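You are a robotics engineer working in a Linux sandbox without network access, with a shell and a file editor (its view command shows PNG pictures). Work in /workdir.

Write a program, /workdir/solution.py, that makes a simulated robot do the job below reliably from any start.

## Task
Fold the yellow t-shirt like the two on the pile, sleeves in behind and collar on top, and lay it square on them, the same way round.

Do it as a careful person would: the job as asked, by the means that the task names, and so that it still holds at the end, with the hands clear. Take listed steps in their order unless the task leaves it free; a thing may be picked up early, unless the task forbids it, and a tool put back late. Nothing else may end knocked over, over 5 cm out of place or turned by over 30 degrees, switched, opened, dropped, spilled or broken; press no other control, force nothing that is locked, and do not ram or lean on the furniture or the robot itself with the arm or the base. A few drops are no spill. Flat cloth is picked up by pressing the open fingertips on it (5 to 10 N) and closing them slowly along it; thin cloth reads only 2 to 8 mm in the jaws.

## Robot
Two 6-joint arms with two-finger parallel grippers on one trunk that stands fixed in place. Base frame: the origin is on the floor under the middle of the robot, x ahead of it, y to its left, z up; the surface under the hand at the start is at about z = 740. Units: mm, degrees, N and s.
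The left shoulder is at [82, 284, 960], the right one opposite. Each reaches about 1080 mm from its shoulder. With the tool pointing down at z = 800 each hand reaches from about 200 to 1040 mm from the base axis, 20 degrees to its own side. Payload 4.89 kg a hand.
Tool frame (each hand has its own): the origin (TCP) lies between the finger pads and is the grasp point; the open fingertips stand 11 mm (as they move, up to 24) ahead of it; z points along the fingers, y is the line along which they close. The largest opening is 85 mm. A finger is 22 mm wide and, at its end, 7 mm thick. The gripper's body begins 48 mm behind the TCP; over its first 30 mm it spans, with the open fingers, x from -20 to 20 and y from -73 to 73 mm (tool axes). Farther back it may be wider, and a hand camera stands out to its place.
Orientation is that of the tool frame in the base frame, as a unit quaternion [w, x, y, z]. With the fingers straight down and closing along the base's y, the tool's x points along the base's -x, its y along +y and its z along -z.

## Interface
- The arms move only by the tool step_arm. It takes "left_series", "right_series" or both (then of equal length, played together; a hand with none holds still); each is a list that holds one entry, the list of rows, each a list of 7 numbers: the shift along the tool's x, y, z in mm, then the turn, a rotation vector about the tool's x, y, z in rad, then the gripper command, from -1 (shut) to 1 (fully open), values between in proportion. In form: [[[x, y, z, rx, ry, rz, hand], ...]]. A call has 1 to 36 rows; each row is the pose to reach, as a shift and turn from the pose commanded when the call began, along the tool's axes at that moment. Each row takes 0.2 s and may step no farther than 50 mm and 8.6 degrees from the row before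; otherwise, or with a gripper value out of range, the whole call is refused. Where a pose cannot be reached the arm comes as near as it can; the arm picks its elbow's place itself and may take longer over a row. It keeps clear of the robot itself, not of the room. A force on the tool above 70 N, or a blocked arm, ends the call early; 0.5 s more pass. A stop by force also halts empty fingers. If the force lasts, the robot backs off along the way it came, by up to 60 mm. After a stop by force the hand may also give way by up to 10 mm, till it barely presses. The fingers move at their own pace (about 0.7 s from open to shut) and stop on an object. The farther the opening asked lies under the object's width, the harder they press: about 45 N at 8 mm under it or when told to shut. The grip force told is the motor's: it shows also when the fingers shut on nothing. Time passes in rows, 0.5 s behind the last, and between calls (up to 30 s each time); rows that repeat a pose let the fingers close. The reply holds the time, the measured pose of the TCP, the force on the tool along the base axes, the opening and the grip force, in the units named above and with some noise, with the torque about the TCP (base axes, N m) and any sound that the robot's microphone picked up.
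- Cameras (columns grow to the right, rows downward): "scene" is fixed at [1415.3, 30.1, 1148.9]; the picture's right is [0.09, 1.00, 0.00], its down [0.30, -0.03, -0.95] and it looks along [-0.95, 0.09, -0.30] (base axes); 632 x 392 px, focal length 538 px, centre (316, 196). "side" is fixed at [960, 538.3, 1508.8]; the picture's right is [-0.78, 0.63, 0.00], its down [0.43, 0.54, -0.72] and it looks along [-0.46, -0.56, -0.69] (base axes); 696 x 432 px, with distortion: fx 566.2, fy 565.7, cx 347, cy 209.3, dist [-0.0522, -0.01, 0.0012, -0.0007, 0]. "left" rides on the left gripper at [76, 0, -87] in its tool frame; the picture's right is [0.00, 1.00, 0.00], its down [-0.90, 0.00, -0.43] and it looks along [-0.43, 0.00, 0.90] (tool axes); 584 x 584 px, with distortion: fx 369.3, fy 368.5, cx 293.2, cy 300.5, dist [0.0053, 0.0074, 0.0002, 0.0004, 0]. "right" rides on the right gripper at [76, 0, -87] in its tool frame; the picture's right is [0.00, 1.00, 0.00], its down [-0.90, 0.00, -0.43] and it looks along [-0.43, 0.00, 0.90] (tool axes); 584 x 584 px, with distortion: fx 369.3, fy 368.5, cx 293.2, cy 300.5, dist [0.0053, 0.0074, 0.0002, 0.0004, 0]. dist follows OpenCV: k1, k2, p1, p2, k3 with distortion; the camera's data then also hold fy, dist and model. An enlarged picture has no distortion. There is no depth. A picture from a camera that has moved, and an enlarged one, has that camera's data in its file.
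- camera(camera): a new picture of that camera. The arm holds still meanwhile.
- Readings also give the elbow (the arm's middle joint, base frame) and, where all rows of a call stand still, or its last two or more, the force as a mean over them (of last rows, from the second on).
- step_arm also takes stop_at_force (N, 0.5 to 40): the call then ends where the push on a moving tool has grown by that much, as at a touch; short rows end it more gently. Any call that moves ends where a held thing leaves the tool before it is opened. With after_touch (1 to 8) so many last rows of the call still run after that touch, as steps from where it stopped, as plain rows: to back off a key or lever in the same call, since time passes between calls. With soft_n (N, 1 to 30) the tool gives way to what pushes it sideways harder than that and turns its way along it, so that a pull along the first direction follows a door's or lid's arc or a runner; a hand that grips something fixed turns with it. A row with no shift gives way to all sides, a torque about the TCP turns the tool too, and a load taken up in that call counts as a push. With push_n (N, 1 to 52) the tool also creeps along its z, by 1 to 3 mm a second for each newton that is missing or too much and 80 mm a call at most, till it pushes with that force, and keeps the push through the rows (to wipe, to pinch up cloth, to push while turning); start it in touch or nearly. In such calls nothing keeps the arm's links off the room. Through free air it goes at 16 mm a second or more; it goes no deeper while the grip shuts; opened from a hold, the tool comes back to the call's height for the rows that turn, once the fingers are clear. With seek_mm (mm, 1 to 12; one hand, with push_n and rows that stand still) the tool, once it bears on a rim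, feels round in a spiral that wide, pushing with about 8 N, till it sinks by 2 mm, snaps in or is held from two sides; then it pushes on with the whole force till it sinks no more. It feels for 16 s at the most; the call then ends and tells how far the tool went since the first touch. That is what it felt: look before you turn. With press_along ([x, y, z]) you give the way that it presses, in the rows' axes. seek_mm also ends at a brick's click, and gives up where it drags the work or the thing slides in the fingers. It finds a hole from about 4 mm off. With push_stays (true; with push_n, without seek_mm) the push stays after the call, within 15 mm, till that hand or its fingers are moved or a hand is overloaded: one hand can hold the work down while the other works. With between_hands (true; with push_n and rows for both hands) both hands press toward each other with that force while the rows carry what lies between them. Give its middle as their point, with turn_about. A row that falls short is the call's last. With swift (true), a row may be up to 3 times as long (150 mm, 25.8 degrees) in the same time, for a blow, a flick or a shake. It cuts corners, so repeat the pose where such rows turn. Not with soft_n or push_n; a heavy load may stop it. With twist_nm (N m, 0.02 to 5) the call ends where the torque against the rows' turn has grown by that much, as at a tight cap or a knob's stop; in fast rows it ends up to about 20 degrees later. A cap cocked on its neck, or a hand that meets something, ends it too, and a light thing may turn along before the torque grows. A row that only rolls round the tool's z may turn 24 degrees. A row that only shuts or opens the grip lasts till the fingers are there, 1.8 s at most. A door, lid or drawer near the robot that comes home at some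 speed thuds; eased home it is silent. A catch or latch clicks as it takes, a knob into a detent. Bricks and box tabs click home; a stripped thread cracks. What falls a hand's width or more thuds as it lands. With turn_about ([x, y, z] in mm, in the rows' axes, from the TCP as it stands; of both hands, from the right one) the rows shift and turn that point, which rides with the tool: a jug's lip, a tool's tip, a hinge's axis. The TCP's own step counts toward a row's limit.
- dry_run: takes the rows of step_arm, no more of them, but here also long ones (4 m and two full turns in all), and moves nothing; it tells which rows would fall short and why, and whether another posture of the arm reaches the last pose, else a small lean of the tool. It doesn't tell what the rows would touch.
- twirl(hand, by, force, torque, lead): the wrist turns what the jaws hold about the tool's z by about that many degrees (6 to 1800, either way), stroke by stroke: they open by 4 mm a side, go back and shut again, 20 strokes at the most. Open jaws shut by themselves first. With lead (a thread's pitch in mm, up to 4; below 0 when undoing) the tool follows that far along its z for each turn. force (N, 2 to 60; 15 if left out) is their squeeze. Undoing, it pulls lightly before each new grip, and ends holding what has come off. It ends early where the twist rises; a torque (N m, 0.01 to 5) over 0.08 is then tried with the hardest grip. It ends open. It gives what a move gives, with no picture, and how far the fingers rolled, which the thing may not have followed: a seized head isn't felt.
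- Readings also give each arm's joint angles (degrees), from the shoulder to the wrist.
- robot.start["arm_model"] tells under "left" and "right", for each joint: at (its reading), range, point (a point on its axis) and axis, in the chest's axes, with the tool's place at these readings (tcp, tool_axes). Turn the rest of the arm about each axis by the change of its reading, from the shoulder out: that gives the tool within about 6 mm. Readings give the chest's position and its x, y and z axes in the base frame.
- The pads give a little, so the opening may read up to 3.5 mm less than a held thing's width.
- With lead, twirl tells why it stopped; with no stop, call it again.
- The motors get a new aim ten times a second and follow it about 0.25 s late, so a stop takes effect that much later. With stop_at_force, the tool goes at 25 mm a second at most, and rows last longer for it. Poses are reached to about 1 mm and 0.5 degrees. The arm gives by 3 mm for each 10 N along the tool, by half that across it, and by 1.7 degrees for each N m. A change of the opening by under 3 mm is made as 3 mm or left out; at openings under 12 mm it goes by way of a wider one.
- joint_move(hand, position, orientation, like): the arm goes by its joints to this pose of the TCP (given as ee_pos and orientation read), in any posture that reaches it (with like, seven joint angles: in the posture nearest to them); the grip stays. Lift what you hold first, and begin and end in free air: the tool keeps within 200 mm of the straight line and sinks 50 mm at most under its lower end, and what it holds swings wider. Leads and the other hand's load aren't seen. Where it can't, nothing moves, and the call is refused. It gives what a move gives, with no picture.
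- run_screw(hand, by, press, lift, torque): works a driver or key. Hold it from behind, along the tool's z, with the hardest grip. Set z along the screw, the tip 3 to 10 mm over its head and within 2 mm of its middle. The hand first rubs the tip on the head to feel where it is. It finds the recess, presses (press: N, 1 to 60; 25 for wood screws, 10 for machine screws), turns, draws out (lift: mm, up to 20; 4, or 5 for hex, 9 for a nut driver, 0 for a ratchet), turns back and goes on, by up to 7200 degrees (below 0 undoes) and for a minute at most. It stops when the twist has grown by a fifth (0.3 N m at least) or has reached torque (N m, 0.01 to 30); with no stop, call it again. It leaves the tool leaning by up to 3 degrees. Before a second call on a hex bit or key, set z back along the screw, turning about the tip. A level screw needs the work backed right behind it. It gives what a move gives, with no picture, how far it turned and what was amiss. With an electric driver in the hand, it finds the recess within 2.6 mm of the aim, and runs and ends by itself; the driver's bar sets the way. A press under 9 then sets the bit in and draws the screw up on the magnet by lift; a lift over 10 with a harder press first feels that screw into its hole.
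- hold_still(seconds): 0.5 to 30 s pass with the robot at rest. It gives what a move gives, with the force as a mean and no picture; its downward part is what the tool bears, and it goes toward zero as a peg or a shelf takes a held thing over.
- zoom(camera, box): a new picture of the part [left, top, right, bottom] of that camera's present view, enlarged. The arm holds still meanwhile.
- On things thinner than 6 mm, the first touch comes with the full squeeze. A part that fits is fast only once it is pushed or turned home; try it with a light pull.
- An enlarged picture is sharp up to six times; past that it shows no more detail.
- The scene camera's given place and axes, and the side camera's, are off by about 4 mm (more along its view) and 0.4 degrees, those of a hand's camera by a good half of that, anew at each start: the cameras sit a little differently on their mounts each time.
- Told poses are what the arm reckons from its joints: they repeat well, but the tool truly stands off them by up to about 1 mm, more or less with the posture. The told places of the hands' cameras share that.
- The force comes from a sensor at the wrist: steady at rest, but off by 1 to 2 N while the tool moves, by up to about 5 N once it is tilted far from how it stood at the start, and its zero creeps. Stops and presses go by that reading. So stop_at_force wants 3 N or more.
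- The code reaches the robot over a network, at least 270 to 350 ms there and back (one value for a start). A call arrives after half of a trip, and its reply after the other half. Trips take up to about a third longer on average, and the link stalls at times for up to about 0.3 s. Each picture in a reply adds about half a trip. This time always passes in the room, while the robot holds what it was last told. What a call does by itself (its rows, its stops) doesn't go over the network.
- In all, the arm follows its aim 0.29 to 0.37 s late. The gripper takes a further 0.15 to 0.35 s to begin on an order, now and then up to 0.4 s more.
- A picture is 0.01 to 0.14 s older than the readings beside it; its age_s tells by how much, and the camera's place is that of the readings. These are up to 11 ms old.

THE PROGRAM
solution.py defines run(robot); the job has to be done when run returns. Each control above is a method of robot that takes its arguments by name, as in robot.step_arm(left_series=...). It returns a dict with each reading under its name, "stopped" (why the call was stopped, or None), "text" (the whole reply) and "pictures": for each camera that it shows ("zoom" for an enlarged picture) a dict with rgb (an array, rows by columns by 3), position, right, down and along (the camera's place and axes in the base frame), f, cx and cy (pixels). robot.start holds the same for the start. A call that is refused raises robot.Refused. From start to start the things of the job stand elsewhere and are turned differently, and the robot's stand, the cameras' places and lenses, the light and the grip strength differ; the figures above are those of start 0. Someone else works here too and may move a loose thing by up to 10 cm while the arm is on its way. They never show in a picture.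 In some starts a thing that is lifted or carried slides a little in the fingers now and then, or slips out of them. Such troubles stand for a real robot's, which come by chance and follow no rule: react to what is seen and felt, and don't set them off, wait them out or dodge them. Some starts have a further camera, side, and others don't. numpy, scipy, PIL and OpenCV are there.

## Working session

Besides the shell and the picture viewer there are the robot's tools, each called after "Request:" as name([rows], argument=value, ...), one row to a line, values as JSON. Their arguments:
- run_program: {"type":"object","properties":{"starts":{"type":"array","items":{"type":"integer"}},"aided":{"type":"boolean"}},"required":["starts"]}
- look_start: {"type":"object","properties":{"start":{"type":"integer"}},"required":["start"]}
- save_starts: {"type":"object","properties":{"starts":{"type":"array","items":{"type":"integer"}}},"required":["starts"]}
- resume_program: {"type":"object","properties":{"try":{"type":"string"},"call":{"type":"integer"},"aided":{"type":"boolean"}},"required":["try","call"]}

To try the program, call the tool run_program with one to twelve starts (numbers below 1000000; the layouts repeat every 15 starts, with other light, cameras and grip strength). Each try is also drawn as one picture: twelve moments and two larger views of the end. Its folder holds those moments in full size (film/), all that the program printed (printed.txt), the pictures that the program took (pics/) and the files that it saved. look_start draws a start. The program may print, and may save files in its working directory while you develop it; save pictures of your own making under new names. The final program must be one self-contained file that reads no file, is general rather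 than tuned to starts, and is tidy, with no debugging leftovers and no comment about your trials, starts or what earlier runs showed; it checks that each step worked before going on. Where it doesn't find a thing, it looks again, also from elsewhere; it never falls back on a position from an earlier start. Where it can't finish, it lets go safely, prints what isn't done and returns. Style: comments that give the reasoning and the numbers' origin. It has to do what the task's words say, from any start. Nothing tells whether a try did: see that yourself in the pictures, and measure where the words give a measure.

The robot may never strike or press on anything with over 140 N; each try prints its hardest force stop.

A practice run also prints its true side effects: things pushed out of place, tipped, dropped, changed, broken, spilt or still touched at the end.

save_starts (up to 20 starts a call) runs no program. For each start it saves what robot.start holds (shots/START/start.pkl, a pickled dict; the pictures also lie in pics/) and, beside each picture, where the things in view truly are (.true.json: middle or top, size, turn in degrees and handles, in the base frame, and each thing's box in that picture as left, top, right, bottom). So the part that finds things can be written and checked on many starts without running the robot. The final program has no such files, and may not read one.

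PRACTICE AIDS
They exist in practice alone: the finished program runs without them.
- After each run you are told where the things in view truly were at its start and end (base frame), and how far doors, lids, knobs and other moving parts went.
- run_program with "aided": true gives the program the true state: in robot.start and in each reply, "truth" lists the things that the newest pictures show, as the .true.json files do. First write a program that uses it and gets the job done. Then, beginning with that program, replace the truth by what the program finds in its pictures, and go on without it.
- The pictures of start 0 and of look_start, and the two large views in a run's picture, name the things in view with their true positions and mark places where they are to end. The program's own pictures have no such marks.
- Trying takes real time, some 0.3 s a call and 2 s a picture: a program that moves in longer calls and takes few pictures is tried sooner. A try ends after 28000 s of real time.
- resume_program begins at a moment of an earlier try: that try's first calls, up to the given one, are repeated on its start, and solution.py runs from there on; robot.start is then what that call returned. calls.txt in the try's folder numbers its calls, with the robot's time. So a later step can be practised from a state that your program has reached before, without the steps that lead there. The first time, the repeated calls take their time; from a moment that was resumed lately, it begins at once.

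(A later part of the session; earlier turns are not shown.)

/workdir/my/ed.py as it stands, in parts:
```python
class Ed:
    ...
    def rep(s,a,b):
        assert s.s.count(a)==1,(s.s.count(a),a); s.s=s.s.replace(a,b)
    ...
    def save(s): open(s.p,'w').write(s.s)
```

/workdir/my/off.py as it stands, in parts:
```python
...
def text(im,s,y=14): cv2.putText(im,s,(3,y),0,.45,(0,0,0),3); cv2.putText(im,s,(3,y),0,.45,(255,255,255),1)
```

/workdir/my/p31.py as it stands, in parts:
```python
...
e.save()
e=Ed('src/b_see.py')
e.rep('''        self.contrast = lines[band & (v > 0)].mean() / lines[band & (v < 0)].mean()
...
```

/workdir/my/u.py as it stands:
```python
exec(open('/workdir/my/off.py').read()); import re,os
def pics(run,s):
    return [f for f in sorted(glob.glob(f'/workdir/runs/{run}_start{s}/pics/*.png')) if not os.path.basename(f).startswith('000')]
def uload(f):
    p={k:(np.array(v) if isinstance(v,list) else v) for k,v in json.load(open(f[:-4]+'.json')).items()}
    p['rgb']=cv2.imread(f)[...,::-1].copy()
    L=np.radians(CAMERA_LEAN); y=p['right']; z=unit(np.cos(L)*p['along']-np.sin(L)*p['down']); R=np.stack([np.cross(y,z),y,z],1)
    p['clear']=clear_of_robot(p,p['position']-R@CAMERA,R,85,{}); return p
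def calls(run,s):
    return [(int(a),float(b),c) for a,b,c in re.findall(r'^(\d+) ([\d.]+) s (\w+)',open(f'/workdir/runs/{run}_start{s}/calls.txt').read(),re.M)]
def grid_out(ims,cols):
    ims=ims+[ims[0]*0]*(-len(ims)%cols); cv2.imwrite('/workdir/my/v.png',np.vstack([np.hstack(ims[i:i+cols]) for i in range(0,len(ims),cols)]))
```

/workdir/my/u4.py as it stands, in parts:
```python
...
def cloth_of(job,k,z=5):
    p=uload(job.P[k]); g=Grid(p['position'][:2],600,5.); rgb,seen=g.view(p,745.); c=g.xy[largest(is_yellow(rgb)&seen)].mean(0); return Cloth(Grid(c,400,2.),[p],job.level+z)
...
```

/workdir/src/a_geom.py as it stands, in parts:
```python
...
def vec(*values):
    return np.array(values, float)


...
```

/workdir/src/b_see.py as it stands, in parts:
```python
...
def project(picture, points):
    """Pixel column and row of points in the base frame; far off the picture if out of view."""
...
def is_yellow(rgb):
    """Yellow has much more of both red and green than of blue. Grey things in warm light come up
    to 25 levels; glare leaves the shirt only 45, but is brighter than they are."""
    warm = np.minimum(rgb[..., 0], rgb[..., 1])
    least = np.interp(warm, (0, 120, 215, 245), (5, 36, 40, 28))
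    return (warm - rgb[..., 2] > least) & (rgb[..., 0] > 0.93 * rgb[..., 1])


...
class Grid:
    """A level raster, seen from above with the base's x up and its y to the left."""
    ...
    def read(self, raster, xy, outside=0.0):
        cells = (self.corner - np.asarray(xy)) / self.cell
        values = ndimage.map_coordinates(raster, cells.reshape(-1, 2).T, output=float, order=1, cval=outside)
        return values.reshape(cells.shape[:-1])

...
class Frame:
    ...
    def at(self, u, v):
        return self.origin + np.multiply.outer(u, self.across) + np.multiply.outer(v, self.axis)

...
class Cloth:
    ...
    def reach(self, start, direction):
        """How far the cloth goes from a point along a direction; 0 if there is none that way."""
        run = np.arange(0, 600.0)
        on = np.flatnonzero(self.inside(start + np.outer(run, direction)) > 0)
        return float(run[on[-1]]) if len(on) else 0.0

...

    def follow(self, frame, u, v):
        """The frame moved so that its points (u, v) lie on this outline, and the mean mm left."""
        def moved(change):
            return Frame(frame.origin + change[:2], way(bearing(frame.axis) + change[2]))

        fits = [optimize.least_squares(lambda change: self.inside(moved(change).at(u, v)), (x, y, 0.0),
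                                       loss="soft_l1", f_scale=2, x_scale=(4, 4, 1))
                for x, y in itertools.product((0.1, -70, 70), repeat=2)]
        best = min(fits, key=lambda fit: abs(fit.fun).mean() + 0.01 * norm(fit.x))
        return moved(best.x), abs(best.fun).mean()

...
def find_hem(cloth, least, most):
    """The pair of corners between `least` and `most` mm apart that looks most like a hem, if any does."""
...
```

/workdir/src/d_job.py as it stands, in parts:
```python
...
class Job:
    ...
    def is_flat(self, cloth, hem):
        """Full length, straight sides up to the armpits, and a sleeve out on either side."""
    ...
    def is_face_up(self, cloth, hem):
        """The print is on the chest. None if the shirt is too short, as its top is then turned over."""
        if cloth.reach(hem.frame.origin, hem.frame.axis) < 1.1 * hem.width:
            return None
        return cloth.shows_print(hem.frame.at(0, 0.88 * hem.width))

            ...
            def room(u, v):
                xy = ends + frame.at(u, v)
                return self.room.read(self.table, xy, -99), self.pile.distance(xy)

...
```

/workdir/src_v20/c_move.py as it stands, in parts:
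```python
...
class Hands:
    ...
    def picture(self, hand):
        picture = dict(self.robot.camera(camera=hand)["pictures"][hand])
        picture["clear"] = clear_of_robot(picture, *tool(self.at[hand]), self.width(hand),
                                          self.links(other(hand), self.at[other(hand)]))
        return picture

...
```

```bash
cd /workdir; cat src/a_geom.py; cat src/c_move.py
```

```text
"""Folds the yellow t-shirt like the two on the pile and lays it square on them.

1. Survey: the hands' cameras map the table, the shirt and the pile, and the fingers feel their heights.
2. Open out: both hands lift the shirt, pull it taut and lay it down, until it is flat on its front.
3. Fold: both sides with their sleeves go onto the back, and then the hem up to the shoulders.
4. Stack: lifted by the shoulders and laid down over its fold, it comes onto the pile collar up.
   A pile that only one hand reaches is slid nearer for this, and back to its place afterwards.
5. Check: it is measured against the pile, and taken off and folded afresh if it isn't neat.

Each step ends with a look, from which the next one is planned. Units are mm, degrees and N.
"""

import collections
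import contextlib
import functools
import itertools

import cv2
import numpy as np
from scipy import ndimage, optimize
from scipy.spatial.transform import Rotation

HANDS = ("left", "right")
UP = np.array([0.0, 0.0, 1.0])
TOOL_DOWN = np.diag([-1.0, 1.0, -1.0])       # fingers down, closing along the base's y
CAMERA = np.array([76.0, 0.0, -87.0])        # a hand's camera, in its tool frame
CAMERA_LEAN = 25.6                           # degrees from the tool's z to that camera's axis
WIDE = 85.0                                  # the largest opening
TABLE = 740.0                                # the table top, as the task gives it; it is felt later
# The robot stops the axis of each of these parts so far from an arm's thick links, and from its beam.
ARM_BERTH = {"gripper": 132, "camera": 115, "flange": 168, "wrist": 152}
BEAM_BERTH = {"gripper": 105, "camera": 85, "flange": 110, "wrist": 110}
MARGIN = 6.0                                 # mm kept from every limit: the arm model's own error


class Mishap(Exception):
    """A step went wrong, but the job can go on from a new look."""


class GiveUp(Exception):
    """The job can't go on; the text says why."""


# ---------------------------------------------------------------- geometry

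def vec(*values):
    return np.array(values, float)


def norm(v):
    return np.linalg.norm(v, axis=-1)


def unit(v):
    return v / (norm(v) + 1e-9)


def dot(a, b):
    return (a * b).sum(-1)


def lift(xy, z):
    return vec(xy[0], xy[1], z)


def way(degrees):
    return vec(np.cos(np.radians(degrees)), np.sin(np.radians(degrees)))


def bearing(v):
    return np.degrees(np.arctan2(v[1], v[0]))


def left_of(v):
    return vec(-v[1], v[0])


def wrap(degrees):
    return (degrees + 180) % 360 - 180


def turn(axis, degrees):
    """Rotation matrix about an axis; a stack of them for an array of angles."""
    return Rotation.from_rotvec(np.multiply.outer(np.radians(degrees), axis)).as_matrix()


def tip_ahead(opening):
    """How far the fingertips stand ahead of the TCP. They swing on 57 mm links, from 11 mm
    when open to 24 mm when shut."""
    return np.sqrt(57.0 ** 2 - (opening / 2 - 6) ** 2) - 32.8


def gap(a0, a1, b0, b1):
    """Distance between the segments a0-a1 and b0-b1 (also for arrays of segments)."""
    da, db, off = a1 - a0, b1 - b0, a0 - b0
    aa, bb, ab = dot(da, da) + 1e-9, dot(db, db) + 1e-9, dot(da, db)
    ao, bo = dot(da, off), dot(db, off)
    s = np.clip((ab * bo - ao * bb) / (aa * bb - ab * ab + 1e-9), 0, 1)
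    t = np.clip((ab * s + bo) / bb, 0, 1)
    s = np.clip((ab * t - ao) / aa, 0, 1)
    return norm(off + da * s[..., None] - db * t[..., None])


class Arm:
    """One arm's kinematics in closed form, elbow up, with the lengths of robot.start's model."""

    def __init__(self, model, chest):
        points, axes = np.array(model["point"]), np.array(model["axis"])
        normal = axes[1]
        upper, fore = points[3] - points[1], points[4] - points[3]
        self.base = chest + points[0]
        self.upper = norm(upper - normal * (upper @ normal))
        self.fore = norm(fore - normal * (fore @ normal))
        step = (points[6] - points[5]) @ axes[5]
        wrist = points[5] + axes[5] * step
        self.wrist_link = abs(step)
        self.hand_link = norm(np.array(model["tcp"]) - wrist)
        self.offset = (wrist - points[0]) @ normal

    def solve(self, pos, rot):
        """The links as (end, end, radius), and the mm to spare before a joint's limit."""
        wrist = pos - self.hand_link * rot[..., 2]
        out = wrist - self.base
        radius = norm(out[..., :2])
        head = np.arctan2(out[..., 1], out[..., 0]) - np.arcsin(np.clip(self.offset / radius, -1, 1))
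        ahead = np.stack([np.cos(head), np.sin(head), 0 * head], -1)
        aside = np.cross(UP, ahead)
        link = np.cross(rot[..., 2], aside)
        link /= norm(link)[..., None] + 1e-9
        bend = wrist - self.wrist_link * link
        fore_end = bend - self.offset * aside
        level, up = dot(fore_end - self.base, ahead), (fore_end - self.base)[..., 2]
        span = np.hypot(level, up)
        rise = np.arctan2(up, level) + np.arccos(np.clip(
            (self.upper ** 2 + span ** 2 - self.fore ** 2) / (2 * self.upper * span), -1, 1))
        elbow = self.base + self.upper * (ahead * np.cos(rise)[..., None] + UP * np.sin(rise)[..., None])
        roll = np.degrees(np.arctan2(dot(rot[..., 1], link), -dot(rot[..., 0], link)))
        base, shoulder = self.base + 0 * wrist, self.base + self.offset * aside
        flange, camera = pos - 130 * rot[..., 2], pos + rot @ CAMERA
        links = {"foot": (base - 162 * UP, base, 80), "shoulder": (base, shoulder, 80),
                 "upper": (shoulder, elbow + self.offset * aside, 80), "fore": (elbow, fore_end, 65),
                 "bend": (fore_end, bend, 55), "wrist": (bend, wrist, 58), "flange": (wrist, flange, 60),
                 "gripper": (flange, pos - 25 * rot[..., 2], 48), "camera": (camera, camera, 30)}
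        # Short of a straight elbow, of a wrist over the first axis, of an upper arm leant far
        # back and of the last joint's 175 degrees; a degree counts as 3 mm.
        spare = np.min([self.upper + self.fore - 10 - span, span - 160, radius - 150,
                        3 * (138 - np.degrees(rise)), 3 * (168 - abs(roll))], 0)
        return links, spare

    def spare(self, pos, rot):
        """Mm to spare at this pose; below 0 the arm would stop short of it."""
        links, spare = self.solve(pos, rot)
        # The front edge of the beam that carries both arms.
        beam = [vec(self.base[0] + 60, y, self.base[2] - 192) + 0 * pos for y in (-600, 600)]
        for part, berth in BEAM_BERTH.items():
            spare = np.minimum(spare, gap(*links[part][:2], *beam) - berth)
        return np.minimum(spare, hand_to_arm(links, links))


def hand_to_arm(hand, arm):
    """Mm to spare between one arm's hand and wrist and the thick links of the same or the other arm."""
    return np.min([gap(*hand[part][:2], *arm[link][:2]) - berth
                   for part, berth in ARM_BERTH.items() for link in ("foot", "shoulder", "upper")], 0)


def between_arms(first, second):
    """Mm to spare between two arms' links."""
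    return np.min([gap(a0, a1, b0, b1) - ra - rb for a0, a1, ra in first.values() for b0, b1, rb in second.values()]
                  + [hand_to_arm(first, second) - MARGIN, hand_to_arm(second, first) - MARGIN], 0)



# ---------------------------------------------------------------- moving

# A pose is seven numbers: the point of the shut fingertips, the yaw (at 0 the fingers close along
# y and the camera is behind them), the way in which the fingers lean from straight down (x and y,
# in degrees) and the opening.
XY, TIP, Z, YAW, LEAN, OPENING = slice(0, 2), slice(0, 3), 2, 3, slice(4, 6), 6
SHUT_TIP = tip_ahead(12.0)
STRIDE, SWING = 48.0, 8.2                    # mm and degrees a row, just inside the robot's limits
EXTRA_LEANS = np.array(sorted(np.arange(-60, 80, 1.5), key=abs))


def pose(xy, z, yaw, opening, lean=(0, 0)):
    return np.r_[xy[:2], z, yaw, lean, opening].astype(float)


def altered(base, xy=None, z=None, yaw=None, lean=None, opening=None):
    new = base.copy()
    for part, value in ((XY, xy), (Z, z), (YAW, yaw), (LEAN, lean), (OPENING, opening)):
        if value is not None:
            new[part] = value
    return new


def tilt(lean):
    return Rotation.from_rotvec(np.radians(lean) @ np.array([[0, -1, 0], [1, 0, 0]])).as_matrix()


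def tool(poses):
    """The TCP and the tool's axes for a pose, or for an array of poses."""
    rot = tilt(poses[..., LEAN]) @ turn(UP, poses[..., YAW]) @ TOOL_DOWN
    return poses[..., TIP] - SHUT_TIP * rot[..., 2], rot


def other(hand):
    return HANDS[hand == HANDS[0]]


class Hands:
    """Plans and plays the rows of both arms, and keeps the poses that were last commanded."""

    def __init__(self, robot):
        self.robot, self.read = robot, robot.start
        chest = np.array(robot.start["chest position"])
        self.arm = {hand: Arm(robot.start["arm_model"][hand], chest) for hand in HANDS}
        self.at = {hand: pose((0, 0), 0, 0, self.width(hand)) for hand in HANDS}
        self.ground = lambda xy: TABLE
        self.reserve = 0.0
        self.adopt(HANDS)

    @contextlib.contextmanager
    def keeping(self, reserve):
        """Plan with so many mm in reserve: for later steps, as things never lie quite as foreseen."""
        self.reserve, before = reserve, self.reserve
        try:
            yield
        finally:
            self.reserve = before

    def width(self, hand):
        return self.read[hand + "_grip_width"]

    def force(self, hand):
        return np.array(self.read[hand + "_contact_force"])

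    def holds(self, hand):
        """Shut fingers read 0 when empty, and about 2 mm on the least bit of cloth."""
        return self.at[hand][OPENING] == 0 and self.width(hand) > 0.7

    def measured(self, hand):
        rot = Rotation.from_quat(np.roll(self.read[hand + "_orientation"], -1)).as_matrix()
        lean = unit(rot[:2, 2]) * np.degrees(np.arccos(np.clip(-rot[2, 2], -1, 1)))
        tip = self.read[hand + "_ee_pos"] + SHUT_TIP * rot[:, 2]
        before = self.at[hand]
        yaw = before[YAW] + wrap(bearing(-(tilt(lean).T @ rot)[:, 0]) - before[YAW])
        return pose(tip, tip[2], yaw, before[OPENING], lean)

    def adopt(self, hands):
        for hand in hands:
            self.at[hand] = self.measured(hand)

    def settle(self):
        """At rest in free air the readings tell the commanded poses exactly."""
        self.read = self.robot.hold_still(seconds=0.5)
        self.adopt(HANDS)

    def links(self, hand, poses):
        return self.arm[hand].solve(*tool(poses))[0]

    def yaw_for(self, hand, xy, yaw):
        """The same yaw, counted from the middle of the wrist's range at that place."""
        middle = bearing(xy - self.arm[hand].base[:2])
        return middle + wrap(yaw - middle)

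    def can(self, hand, poses):
        """Whether the arm reaches these poses with the camera, palm and wrist off the ground."""
        pos, rot = tool(poses)
        good = self.arm[hand].spare(pos, rot) > MARGIN + self.reserve
        for point, radius in ((CAMERA, 36), (vec(0, 50, -70), 30), (vec(0, -50, -70), 30), (vec(0, 0, -150), 65)):
            place = pos + rot @ point
            good &= place[..., 2] - radius > self.ground(place[..., :2])
        return good

    def within_reach(self, hand, poses):
        """The poses, leant no more than needed. Pointing the fingers away from the arm's base
        adds up to 150 mm of reach; pointing them at it keeps the wrist off the arm itself."""
        poses = np.array(poses)
        for k in np.flatnonzero(~self.can(hand, poses)):
            trials = np.tile(poses[k], (len(EXTRA_LEANS), 1))
            trials[:, LEAN] += np.outer(EXTRA_LEANS, unit(poses[k, XY] - self.arm[hand].base[:2]))
            good = self.can(hand, trials) & (norm(trials[:, LEAN]) < 75)
            if not good.any():
                return None
            poses[k] = trials[good.argmax()]
        return poses

    def fit(self, ways):
        """A quick test: whether both hands can be at their waypoints, pair by pair."""
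        poses = [self.within_reach(hand, ways[hand]) for hand in HANDS]
        return (all(line is not None for line in poses)
                and between_arms(*map(self.links, HANDS, poses)).min() > self.reserve / 2)

    def rows(self, ways, stride=STRIDE):
        """Rows that take the hands through their waypoints in step, or None if they can't."""
        ways = {hand: self.within_reach(hand, way_) for hand, way_ in ways.items()}
        if any(way_ is None for way_ in ways.values()):
            return None
        rows = {hand: [self.at[hand]] for hand in ways}
        for goals in zip(*ways.values(), strict=True):
            count = 1
            while True:
                legs, longest = {}, 0
                for hand, goal in zip(ways, goals):
                    legs[hand] = self.within_reach(hand, np.linspace(rows[hand][-1], goal, count + 1)[1:])
                    if legs[hand] is None or count > 200:
                        return None
                    legs[hand][:, OPENING] = goal[OPENING]
                    pos, rot = tool(np.vstack([rows[hand][-1], legs[hand]]))
                    swing = Rotation.from_matrix(rot[:-1].transpose(0, 2, 1) @ rot[1:]).magnitude()
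                    longest = max(longest, norm(np.diff(pos, axis=0)).max() / stride, np.degrees(swing).max() / SWING)
                if longest <= 1:
                    break
                count = max(count + 1, int(count * min(longest, 3 if count > 1 else 99)))
            for hand in ways:
                rows[hand] += list(legs[hand])
        rows = {hand: np.array(line) for hand, line in rows.items()}
        if len(rows) == 2:
            clearance = between_arms(*(self.links(hand, rows[hand]) for hand in rows))
            # Arms that stand too near each other may still move apart.
            if clearance.min() < min(0, clearance[0] - 1):
                return None
        return {hand: line[1:] for hand, line in rows.items()}

    def move(self, ways, stride=STRIDE, **options):
        """Play waypoints. True if a stop that the options ask for came; any other is a Mishap."""
        rows = self.rows(ways, stride)
        if rows is None:
            raise Mishap("a pose is out of reach")
        if len(rows) == 1:
            self.make_way(*rows, self.links(*rows, *rows.values()))
        held = [hand for hand in HANDS if self.holds(hand)]
        for first in range(0, len(next(iter(rows.values()))), 36):
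            series = {}
            for hand in rows:
                part = rows[hand][first:first + 36]
                (pos0, rot0), (pos, rot) = tool(self.at[hand]), tool(part)
                series[hand + "_series"] = [np.column_stack([
                    (pos - pos0) @ rot0, Rotation.from_matrix(rot0.T @ rot).as_rotvec(),
                    np.clip(2 * part[:, OPENING] / WIDE - 1, -1, 1)]).tolist()]
                self.at[hand] = part[-1].copy()
            try:
                self.read = self.robot.step_arm(**series, **options)
            except self.robot.Refused as refusal:
                # A call that was broken off may have been played in part.
                self.read = {**self.robot.hold_still(seconds=0.5), "stopped": str(refusal)}
            # The arm is up to 4 mm from its aim as a fast call ends, and gives 0.3 mm a newton.
            short = any(norm(self.measured(hand)[TIP] - self.at[hand][TIP]) > 9 + 0.4 * norm(self.force(hand))
                        for hand in rows)
            if self.read["stopped"] or short:
                self.adopt(rows)
                for hand in rows:
                    self.at[hand][OPENING] = self.width(hand) if self.width(hand) > 16 else 0
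                if "stop_at_force" in options and self.read["stopped"] and all(map(self.holds, held)):
                    return True
                raise Mishap(self.read["stopped"] or "an arm fell short")
        if any(self.at[hand][OPENING] == 0 and not self.holds(hand) for hand in held):
            raise Mishap("the cloth slipped out")
        return False

    def way_out(self, hand, links):
        """Where the other hand has to be, to be clear of these links of this hand's arm: no farther
        out than it must go. None if there is no such place."""
        idle = other(hand)
        now, base = self.at[idle], self.arm[idle].base
        if between_arms(links, self.links(idle, now)).min() > 25:
            return now
        rests = [pose((x, base[1] + np.sign(base[1]) * y), max(now[Z], TABLE + 380), 0, now[OPENING])
                 for y in (-200, -80, 40, 160, 280) for x in (420, 560)]
        room = [min(between_arms(links, self.links(idle, rest)).min(), 60) for rest in rests]
        return next((rests[k] for k in np.argsort(-np.array(room), kind="stable")
                     if room[k] > 5 and self.rows({idle: [rests[k]], hand: [self.at[hand]]})), None)

    def make_way(self, hand, links):
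        rest = self.way_out(hand, links)
        if rest is None:
            raise Mishap("the arms are in each other's way")
        if rest is not self.at[other(hand)]:
            self.move({other(hand): [rest], hand: [self.at[hand]]})

    def strain(self, hand, waypoints):
        """A measure of how ill these waypoints suit a hand: the rows that they take, and the
        degrees of lean that its reach adds to them. Infinite if it can't go through them."""
        rows = self.rows({hand: waypoints})
        if rows is None or self.way_out(hand, self.links(hand, rows[hand])) is None:
            return np.inf
        added = self.within_reach(hand, waypoints)[:, LEAN] - np.array(waypoints)[:, LEAN]
        return len(rows[hand]) + norm(added).max() + norm(waypoints[0][LEAN])

    def picture(self, hand):
        picture = dict(self.robot.camera(camera=hand)["pictures"][hand])
        picture["clear"] = clear_of_robot(picture, *tool(self.at[hand]), self.width(hand),
                                          self.links(other(hand), self.at[other(hand)]))
        return picture

    def viewpoint(self, hand, target, eye):
        """The pose with the camera at `eye`. The fingers hide one side of its picture, so the
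        target goes 11 degrees to the other side, in the middle of what is left."""
        slant = target[:2] - eye[:2]
        lean = unit(slant) * np.degrees(np.arctan2(norm(slant), eye[2] - target[2]))
        poses = np.array([pose((0, 0), 0, yaw, WIDE, lean - (CAMERA_LEAN - 11) * way(yaw))
                          for yaw in (0, bearing(eye[:2] - self.arm[hand].base[:2]))])
        pos, rot = tool(poses)
        poses[:, TIP] = eye - pos - rot @ CAMERA
        return next(iter(poses[self.can(hand, poses)]), None)

    def look(self, target, height, aside=(0, 0), hands=HANDS):
        """A picture of the target from `height` above it, as straight down as an arm can take it."""
        for back, hand in itertools.product((0, 50, -50, 100, -100, 160, 230, 300, 400), hands):
            eye = target + lift(aside + back * unit(self.arm[hand].base[:2] - target[:2]), height)
            goal = self.viewpoint(hand, target, eye)
            if goal is not None and self.strain(hand, [goal]) < np.inf:
                links = {**self.links(hand, goal), "sight": (target, eye - 200 * UP, 0.33 * height)}
                if self.way_out(hand, links) is not None:
                    self.make_way(hand, links)
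                self.move({hand: [goal]})
                self.settle()
                return self.picture(hand)
        raise Mishap("no arm can look there")

    def feel(self, hand, xy, about):
        """The height of what lies under xy, felt with the open fingers, which give the most."""
        above = about + 30
        start = self.pinch_pose(hand, xy, above, 0, WIDE)
        if start is None:
            return None
        self.move({hand: [altered(start, z=start[Z] + 80), start]})
        touched = self.move({hand: [altered(start, z=start[Z] - 55)]}, stop_at_force=3)
        end = self.at[hand]
        height = above + end[Z] - start[Z] - 0.3 * self.force(hand)[2]
        self.move({hand: [altered(end, z=end[Z] + 120)]})
        return height if touched else None

    def pinch_pose(self, hand, xy, level, yaw, opening, lean=0):
        """The pose with both open fingertips on `level`, leant beyond `lean` by as little as the
        arm needs, and if possible only about the line between them."""
        yaw = self.yaw_for(hand, xy, yaw)
        leans = sorted(itertools.product(np.arange(-38, 39, 2), (0, -3, 3, -6, 6)),
                       key=lambda pair: abs(pair[0]) + 6 * abs(pair[1]))
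        poses = np.array([pose(xy, level, yaw, opening, lean + a * way(yaw) + b * way(yaw + 90)) for a, b in leans])
        poses = self.on_tips(poses, opening)
        raised = poses + pose((0, 0), 40, 0, 0)
        return next(iter(poses[self.can(hand, poses) & self.can(hand, raised)]), None)

    @staticmethod
    def on_tips(poses, opening):
        """Shift poses so that it is the lowest corner of the opened fingers that has their height."""
        poses, rot = poses.copy(), tool(poses)[1]
        poses[..., TIP] += (SHUT_TIP - tip_ahead(max(opening, 12))) * rot[..., 2]
        poses[..., Z] += 11 * abs(rot[..., 2, 0]) + opening / 2 * abs(rot[..., 2, 1])
        poses[..., OPENING] = opening
        return poses

    def pinch_way(self, hand, grip, level, flip, lean=0):
        """Waypoints that come down open and close along the ground in seven steps, following the
        fingertips' arc; None if out of reach. `flip` turns the hand round, by 0 or 180 degrees."""
        down = self.pinch_pose(hand, grip.xy, level, bearing(grip.across) - 90 + flip, grip.opening, lean)
        if down is None:
            return None
        waypoints = [altered(down, z=down[Z] + rise) for rise in (100, 42, 14, 0, -0.1)]
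        orders = [*np.linspace(grip.opening, 6, 8)[1:], 0, 0, 0]
        # The fingers begin about a row after the arm, which therefore goes by the order before.
        # It keeps creeping, for a row that only shuts would wait until the fingers met.
        for k, (order, opening) in enumerate(zip(orders, [grip.opening, *np.maximum(orders, 6)])):
            xy = grip.xy + grip.shift * (1 - opening / grip.opening) * grip.across
            waypoints.append(altered(self.on_tips(altered(down, xy=xy, z=level + 0.05 * k), opening), opening=order))
        return waypoints

    def pinch(self, ways):
        try:
            self.move(ways)
        except Mishap:
            # A stop that comes as the fingers meet does no harm.
            if any(self.at[hand][Z] > way_[-1][Z] + 25 for hand, way_ in ways.items()):
                raise
        if not all(map(self.holds, ways)):
            raise Mishap("a pinch missed the cloth")

    def let_go(self, hand):
        free = altered(self.at[hand], z=self.at[hand][Z] + 8, opening=36)
        self.move({hand: [altered(free, opening=self.at[hand][OPENING]), free,
                          altered(free, z=max(free[Z], TABLE + 150))]})
```

```bash
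cd /workdir; cp -r src src_v21; cat my/u4.py; cat my/u5.py; cat my/u9.py; cat my/ed.py; cat my/e0.py; cat my/f2.sh
```

```text
exec(open('/workdir/my/off2.py').read()); exec(open('/workdir/my/u.py').read().split('\n',1)[1]); import re,os,time
def ujob(s,run='023'):
    job=mkjob(s%15); P=pics(run,s); job.map_table([uload(f) for f in P[:4]]); job.P=P; job.level=740.
    job.pile=Pile(Grid(job.pile_at,300,1.0),uload(P[5]),782.); job.home0=job.pile.frame; return job
def setpile(job,k):
    p=uload(job.P[k]); g=Grid(p['position'][:2],600,5.); rgb,seen=g.view(p,776.); c=g.xy[largest(is_red(rgb)&seen)].mean(0)
    q=Pile(Grid(c,300,1.0),p,782.); job.pile.frame=Frame(q.frame.origin,q.frame.axis*np.sign(q.frame.axis@job.home0.axis))
    job.home=job.home0 if norm(q.frame.origin-job.home0.origin)>30 else None
def cloth_of(job,k,z=5):
    p=uload(job.P[k]); g=Grid(p['position'][:2],600,5.); rgb,seen=g.view(p,745.); c=g.xy[largest(is_yellow(rgb)&seen)].mean(0); return Cloth(Grid(c,400,2.),[p],job.level+z)
def flat_info(job,c):
    hem=find_hem(c,1.35*job.pile.width,1.95*job.pile.width)
    if not hem:
        hs=[(round(Hem(c,a,b).fault,1),round(norm(c.edge[a]-c.edge[b])),2*len(c.stretch(a,b))) for a,b in itertools.permutations(c.corners(),2) if 200<norm(c.edge[a]-c.edge[b])<400 and 2*len(c.stretch(a,b))<1.4*norm(c.edge[a]-c.edge[b])]
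        return 'no hem',sorted(hs)[:2]
    length,half=c.reach(hem.frame.origin,hem.frame.axis),hem.width/2
    bulge=(c.sides(hem.frame,length*np.linspace(0.1,0.5,5))-half).round().astype(int)
    return f'fault {hem.fault:.1f} flat {job.is_flat(c,hem)} up {job.is_face_up(c,hem)} L/W {length:.0f}/{hem.width:.0f}={length/hem.width:.2f} bulge {bulge.tolist()} slv {(c.sides(hem.frame,length*np.linspace(0.62,0.85,6)).max(1)-half).round()} sh {(c.sides(hem.frame,[length*0.87])[:,0]/half).round(2)} fin {job.can_finish(hem.frame)}'
exec(open('/workdir/my/u4.py').read())
ims=[]
for s,ks in ((132,'13,31,56@38,91@71'),(128,'10,38@36,54@36'),(125,'22,23,31'),(122,'41,42,43,70@51'),(133,'10,50,51,52,53,54'),(130,'10,33'),(127,'22'),(123,'10,56,106')):
    job=ujob(s)
    for k in ks.split(','):
        k,_,q=k.partition('@'); setpile(job,int(q or 5)); c=cloth_of(job,int(k)); print(s,k,flat_info(job,c))
        g=Grid(c.centre,310,2.); im=bgr(g.view(c.picture,745.)[0]); 
        for i in c.corners(): cv2.circle(im,px(g,c.edge[i]),3,(0,0,255),-1)
        text(im,f'{s} {k}'); ims.append(im)
grid_out(ims,6)
exec(open('/workdir/my/u4.py').read())
src=open('/workdir/src/d_job.py').read().replace('return max(flaws)','return flaws,(high-low-size).round(),offsets.round()'); exec(src)
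A_=[(120,25,28,'mild'),(120,47,(838,-186,-93),'ok V'),(122,20,23,'crease'),(122,80,83,'BAD'),(122,108,(747,-354,-94),'ok'),(123,21,24,'ok'),(123,67,70,'BAD left'),(123,117,(900,-467,-69),'mild'),(124,21,(839,-519,-88),'ok'),(125,42,(785,-260,-119),'ok'),(127,29,(784,62,-79),'ok'),(129,20,(899,-495,-77),'ok'),(130,17,20,'MESS'),(130,40,(766,-285,-94),'ok'),(131,28,(746,-256,-82),'ok V'),(133,18,21,'crease'),(133,62,(749,60,-64),'ok')]
last=None
print('size edges stick askew crooked square collar creased')
for s,k,pk,res in A_:
    if s!=last: job=ujob(s); last=s
    if isinstance(pk,int): setpile(job,pk)
    else: job.pile.frame=Frame(pk[:2],way(pk[2]+90))
    job.see_stack=lambda:cloth_of(job,k,57); f=job.worst_flaw()
    print(s,f'{res:9}',' '.join(f'{x[0]:5.2f}' for x in f[0]),f[1].astype(int),f[2].astype(int),round(job.pile.width),round(job.pile.length))
class Ed:
    def __init__(s,p): s.p='/workdir/'+p; s.s=open(s.p).read()
    def rep(s,a,b):
        assert s.s.count(a)==1,(s.s.count(a),a); s.s=s.s.replace(a,b)
    def between(s,a,b,new):
        i=s.s.index(a); j=s.s.index(b,i); s.s=s.s[:i]+new+s.s[j:]
    def save(s): open(s.p,'w').write(s.s)
_pp=Job.push_pile
def pp(s,direction,travel,half):
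    distance=travel@direction
    try: return _pp(s,direction,travel,half)
    except GiveUp:
        H=s.hands; touch=s.pile.frame.origin-(half+RIM/2+11)*direction
        log('PUSHFAIL',np.round(touch),round(bearing(direction)),round(distance))
        for hand,flip in itertools.product(HANDS,(0,180)):
            low=[H.pinch_pose(hand,touch+run*direction,s.level+1.5,bearing(direction)+flip,WIDE,16*direction) for run in(-32,distance,distance-32)]
            log('PF',hand,flip,[None if q is None else np.round([q[YAW],q[LEAN]@direction,q[LEAN]@left_of(direction)]).tolist() for q in low])
            if all(q is not None for q in low):
                w=[altered(low[0],z=s.level+150),*low,altered(low[-1],z=s.level+150)]
                log('PF rows',[H.rows({hand:w[:k]}) is not None for k in range(1,6)],H.strain(hand,w))
        raise
Job.push_pile=pp
def run(robot):
    try: _run(Spy(robot,900))
    except TimeUp: log('time up')
    except Exception: log(traceback.format_exc())
#!/bin/bash
cd /workdir; sed 's#/tmp/fk#/tmp/fk2#g' my/fake.py > my/fake2.py
F='^==\|^plan_lay\|^push_pile\|^stack\|^fault\|GIVE\|MISH\|Error'
(timeout 560 python my/fake.py $1 2>&1 | grep "$F" | cut -c1-100 > /tmp/o1) & (timeout 560 python my/fake2.py $2 2>&1 | grep "$F" | cut -c1-100 > /tmp/o2); wait
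cat /tmp/o1 /tmp/o2 | sed 's/plan_lay \(.\) \([0-9]*\) \[[^]]*\]/\1\2/; s/push_pile /P/; s/^fault.*/ok/; s/\.0//g' | tr '\n' ' ' | sed 's/== /\n/g'; echo
```

```bash
cd /workdir; python3 my/u9.py 2>&1 | tail -22; for d in runs/023*/ tries/023*/ ; do ls -d $d 2>/dev/null; done | head -3; ls
```

```text
size edges stick askew crooked square collar creased
120 mild       0.36  0.24  0.30  0.13  0.65  0.57  1.00  0.71 [9 2] [-4  1  5  3  6  6  6  6] 182 219
120 ok V       0.37  0.32  0.29  0.01  0.30  0.35  0.38  0.64 [ 3 -9] [-8  2 -5 -7  6  6  6  6] 182 219
122 crease     0.27  0.39  0.17  0.18  0.10  0.39  0.38  1.43 [-1 -7] [  7  -3   6 -10   6   6   6   6] 179 217
122 BAD        0.56  0.68  0.34  0.03  0.35  0.47  0.75  2.68 [  3 -14] [ -2  -3   1 -17   6   6   6  10] 179 217
122 ok         0.59  0.75  0.42  0.19  0.30  0.39  1.00  0.68 [  9 -15] [  1  -4  10 -19   6   6   6   9] 179 217
123 ok         0.81  0.51  0.44  0.18  0.65  0.65 -0.50  0.24 [20  4] [-8 -8 13 -4  6  6  6  6] 182 219
123 BAD left   0.64  0.61  0.10  0.29  0.20  0.21  0.88  1.37 [ 16 -10] [-10  -5   6 -15   6   6   6   6] 182 219
123 mild       1.08  0.94  0.41  0.14  0.30  0.43 -0.62  0.63 [ 27 -11] [-15 -12  12 -23   6   6   6   6] 182 219
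124 ok         0.36  0.54  0.40  0.11  0.20  0.52  0.12  0.42 [ 9 -9] [ -6  -5   3 -13   6   6   6   6] 178 217
125 ok         0.37  0.40  0.15  0.11  0.25  0.21  0.25  0.58 [ 0 -9] [ -6  -1  -6 -10   6   6   6   6] 179 216
127 ok         0.84  0.50  0.12  0.15  0.30  0.34 -0.12  0.30 [21 -2] [ -9 -11  12 -13   6   6   6   6] 177 217
129 ok         0.49  0.47  0.21  0.11  0.05  0.30 -0.12  0.55 [  3 -12] [ -5   1  -2 -12   6   6   6   6] 176 215
130 MESS       1.18  0.71  0.96  0.62  1.95  1.49  1.00  0.15 [29  9] [-12 -10  18   0   6   6   6   6] 178 216
130 ok         0.59  0.40  0.26  0.17  0.35  0.28 -0.12  0.00 [  8 -15] [ -4   5   4 -10   6   6   6   6] 178 216
131 ok V       0.40  0.72  0.26  0.21  0.20  0.32  0.38  0.95 [  8 -10] [ -1  -8   7 -18   6   6   6   7] 178 218
133 crease     0.53  0.35  0.23  0.14  0.25  0.53 -1.00  0.94 [13  0] [-5 -5  9 -5  6  6  6  6] 179 217
133 ok         0.73  0.67  0.15  0.51  0.35  0.43 -0.75  0.01 [18  4] [ -7 -17  11 -12   6   6   6   6] 179 217
runs/023_start120/
runs/023_start122/
runs/023_start123/
my
pics
runs
shots
solution.py
src
src_v11
src_v13
src_v15
src_v17
src_v18
src_v19
src_v20
src_v21
start0
```

```bash
cd /workdir; python3 - <<'E'
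exec(open('my/ed.py').read())
e=Ed('src/b_see.py')
e.rep('''    to 25 levels; glare leaves the shirt only 45, but is brighter than they are."""
    warm = np.minimum(rgb[..., 0], rgb[..., 1])
    least = np.interp(warm, (0, 120, 215, 245), (5, 36, 40, 28))''','''    to 25 levels; glare leaves the shirt only 20, but is brighter than they are."""
    warm = np.minimum(rgb[..., 0], rgb[..., 1])
    least = np.interp(warm, (0, 120, 215, 245, 253), (5, 36, 40, 28, 13))''')
e.rep('''    def follow(self, frame, u, v):''','''    def collar(self, frame):
        """The u of the collar's middle: the outline dips there, between two tips 104 mm apart."""
        top = ndimage.gaussian_filter1d([self.reach(frame.at(u, 0), frame.axis) for u in range(-92, 93, 4)], 1.5)
        return 4.0 * np.argmax(top[:-26] + top[26:] - 2 * top[13:-13]) - 40

    def follow(self, frame, u, v):''')
e.save()
E
cat my/off2.py | head -20; cat my/u7.py; for s in 120 122 123 124 125 127 128 129 130 131 132 133; do echo $s $(tail -1 runs/023_start$s/calls.txt | cut -c1-40); done
```

```text
exec(open('/workdir/my/off.py').read()); exec(open('/workdir/src/c_move.py').read()); exec(open('/workdir/src/d_job.py').read())
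from fake import Fake
def mkjob(n,D=None):
    job=Job(Fake(n)); job.survey(); return job
def realjob(run,s):
    """job with the table map and pile of a real run"""
    import re,ast
    job=mkjob(s%15); d=f'/workdir/runs/{run}_start{s:d}/' if s>9 else glob.glob(f'/workdir/runs/{run}_start*{s}/')[0]
    job.map_table([load(f)[0] for f in sorted(glob.glob(d+'p0[1-4]_s.pkl'))])
    m=re.search(r'^survey (\[.*?\]) (.*)',open(d+'log.txt').read(),re.M); b,w,l,top,lev=map(float,m[2].split()); P=job.pile
    P.frame=Frame(ast.literal_eval(m[1]),way(b)); P.width,P.length,P.top,job.level=w,l,top,lev
    return job
exec(open('/workdir/my/u4.py').read())
class J: level=740.
ims=[]
for a in sys.argv[1:]:
    s,ks=a.split(':'); J.P=pics('023',s); ks=ks.split(','); c=cloth_of(J,int(ks[0])); hem=find_hem(c,250,370); F=hem.frame
    for k in ks:
        p=uload(J.P[int(k)]); U,V=np.meshgrid(np.arange(215,-215,-1.7),np.arange(460,-30,-1.7)); col,row=project(p,np.dstack([F.at(U,V),np.full(U.shape,748.)]))
        rgb=cv2.remap(p['rgb'].astype('f4'),col.astype('f4'),row.astype('f4'),1); m=is_yellow(rgb); l=rgb[...,0]+rgb[...,1]; md=np.median(l[m]); rgb=rgb*np.clip((1+1.8*(l/md-1))/(l/md+1e-6),0.2,1.3)[...,None]**m[...,None]*(400/md)
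        im=bgr(rgb)
        for u in(-99,0,99): im[::3,int((215-u)/1.7)]=(255,0,0)
        text(im,f'{s} {k}'); ims.append(im)
    ims+=[ims[0]*0]*(-len(ims)%(7 if len(ks)>4 else 1)) if 0 else []
grid_out(ims,7)
120 259 679.6 s camera
122 714 1968.3 s camera
123 729 1962.0 s camera
124 133 367.8 s camera
125 273 710.4 s camera
127 175 454.1 s camera
128 696 1912.5 s camera
129 122 329.5 s camera
130 251 643.7 s camera
131 178 468.4 s camera
132 685 1902.4 s camera
133 416 1074.1 s camera
```

```bash
cd /workdir; cat > my/u10.py <<'E'
exec(open('/workdir/my/u4.py').read())
ims=[]
class J: level=740.
for s in (120,122,123,124,125,127,129,130,131,132,133):
    J.P=pics('023',s); job=Job.__new__(Job); job.room=Grid(vec(650,-100),vec(600,1100),5.); job.table=np.full(job.room.shape,99.)
    class Pl: distance=staticmethod(lambda xy:np.full(np.shape(xy)[:-1],99.)); width=180
    job.pile=Pl
    for k in range(6,len(J.P)):
        try: c=cloth_of(J,k)
        except Exception: continue
        if not c.found or c.area<120000: continue
        hem=find_hem(c,243,351)
        if not hem or not job.is_flat(c,hem) or job.is_face_up(c,hem): continue
        F=hem.frame; u=c.collar(F); L=c.reach(F.origin,F.axis)
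        U,V=np.meshgrid(np.arange(230,-230,-2.2),np.arange(465,-20,-2.2)); col,row=project(c.picture,np.dstack([F.at(U,V),np.full(U.shape,745.)]))
        im=bgr(cv2.remap(c.picture['rgb'].astype('f4'),col.astype('f4'),row.astype('f4'),1)); im[::3,int(230/2.2)]=(255,0,0); im[:50,int((230-u)/2.2)]=(0,0,255)
        text(im,f'{s} {k} u{u:.0f} f{hem.fault:.1f}'); ims.append(im)
grid_out(ims,7)
E
python3 my/u10.py
```

```text
(no output)
```

View /workdir/my/v.png

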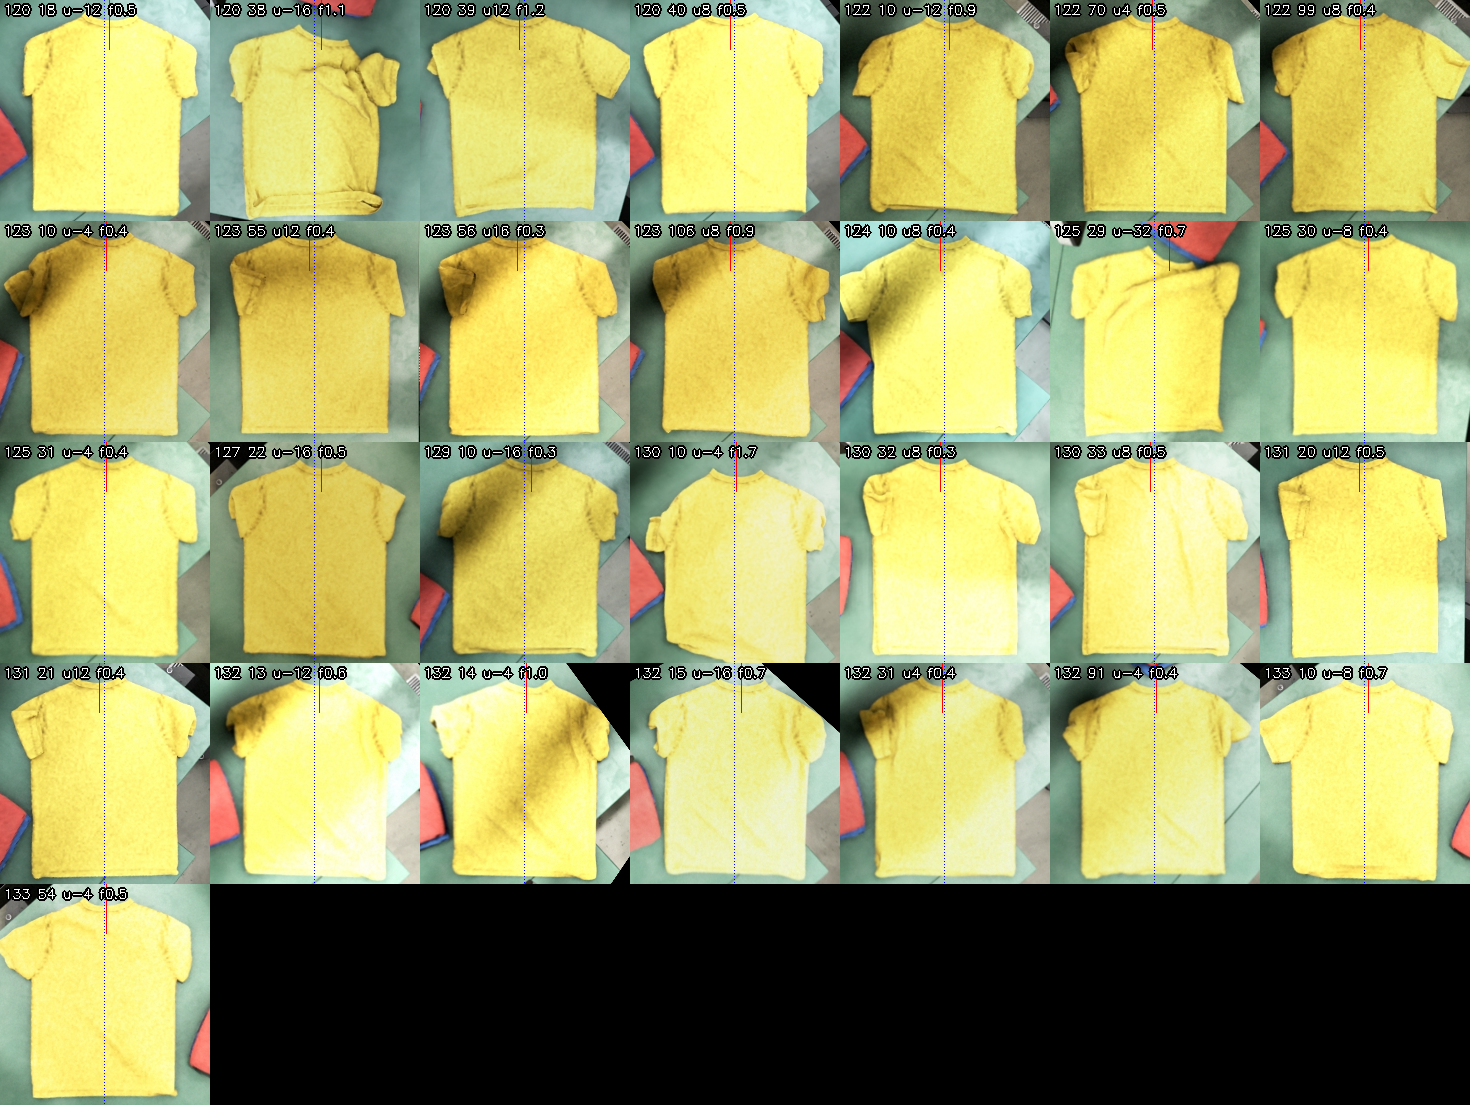

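```bash
cd /workdir; sed -i 's/^        text(im,f.*$/        uu,vv=F.own(c.grid.xy); cr=c.creases((abs(uu)<hem.width\/2-45)\&(vv>35)\&(vv<L-55)); print(s,k,round(cr),end="; "); ims.append(im)/' my/u10.py; python3 my/u10.py; python3 my/u7.py 133:54,55,56 127:22,23,24 123:10,11,12,13 123:106,107,108,109
```

```text
120 18 0; 120 38 1856; 120 39 0; 120 40 0; 122 10 4; 122 70 0; 122 99 0; 123 10 4; 123 55 284; 123 56 332; 123 106 0; 124 10 0; 125 29 260; 125 30 0; 125 31 0; 127 22 40; 129 10 216; 130 10 0; 130 32 0; 130 33 20; 131 20 0; 131 21 0; 132 13 0; 132 14 88; 132 15 0; 132 31 0; 132 91 0; 133 10 0; 133 54 0; 
```

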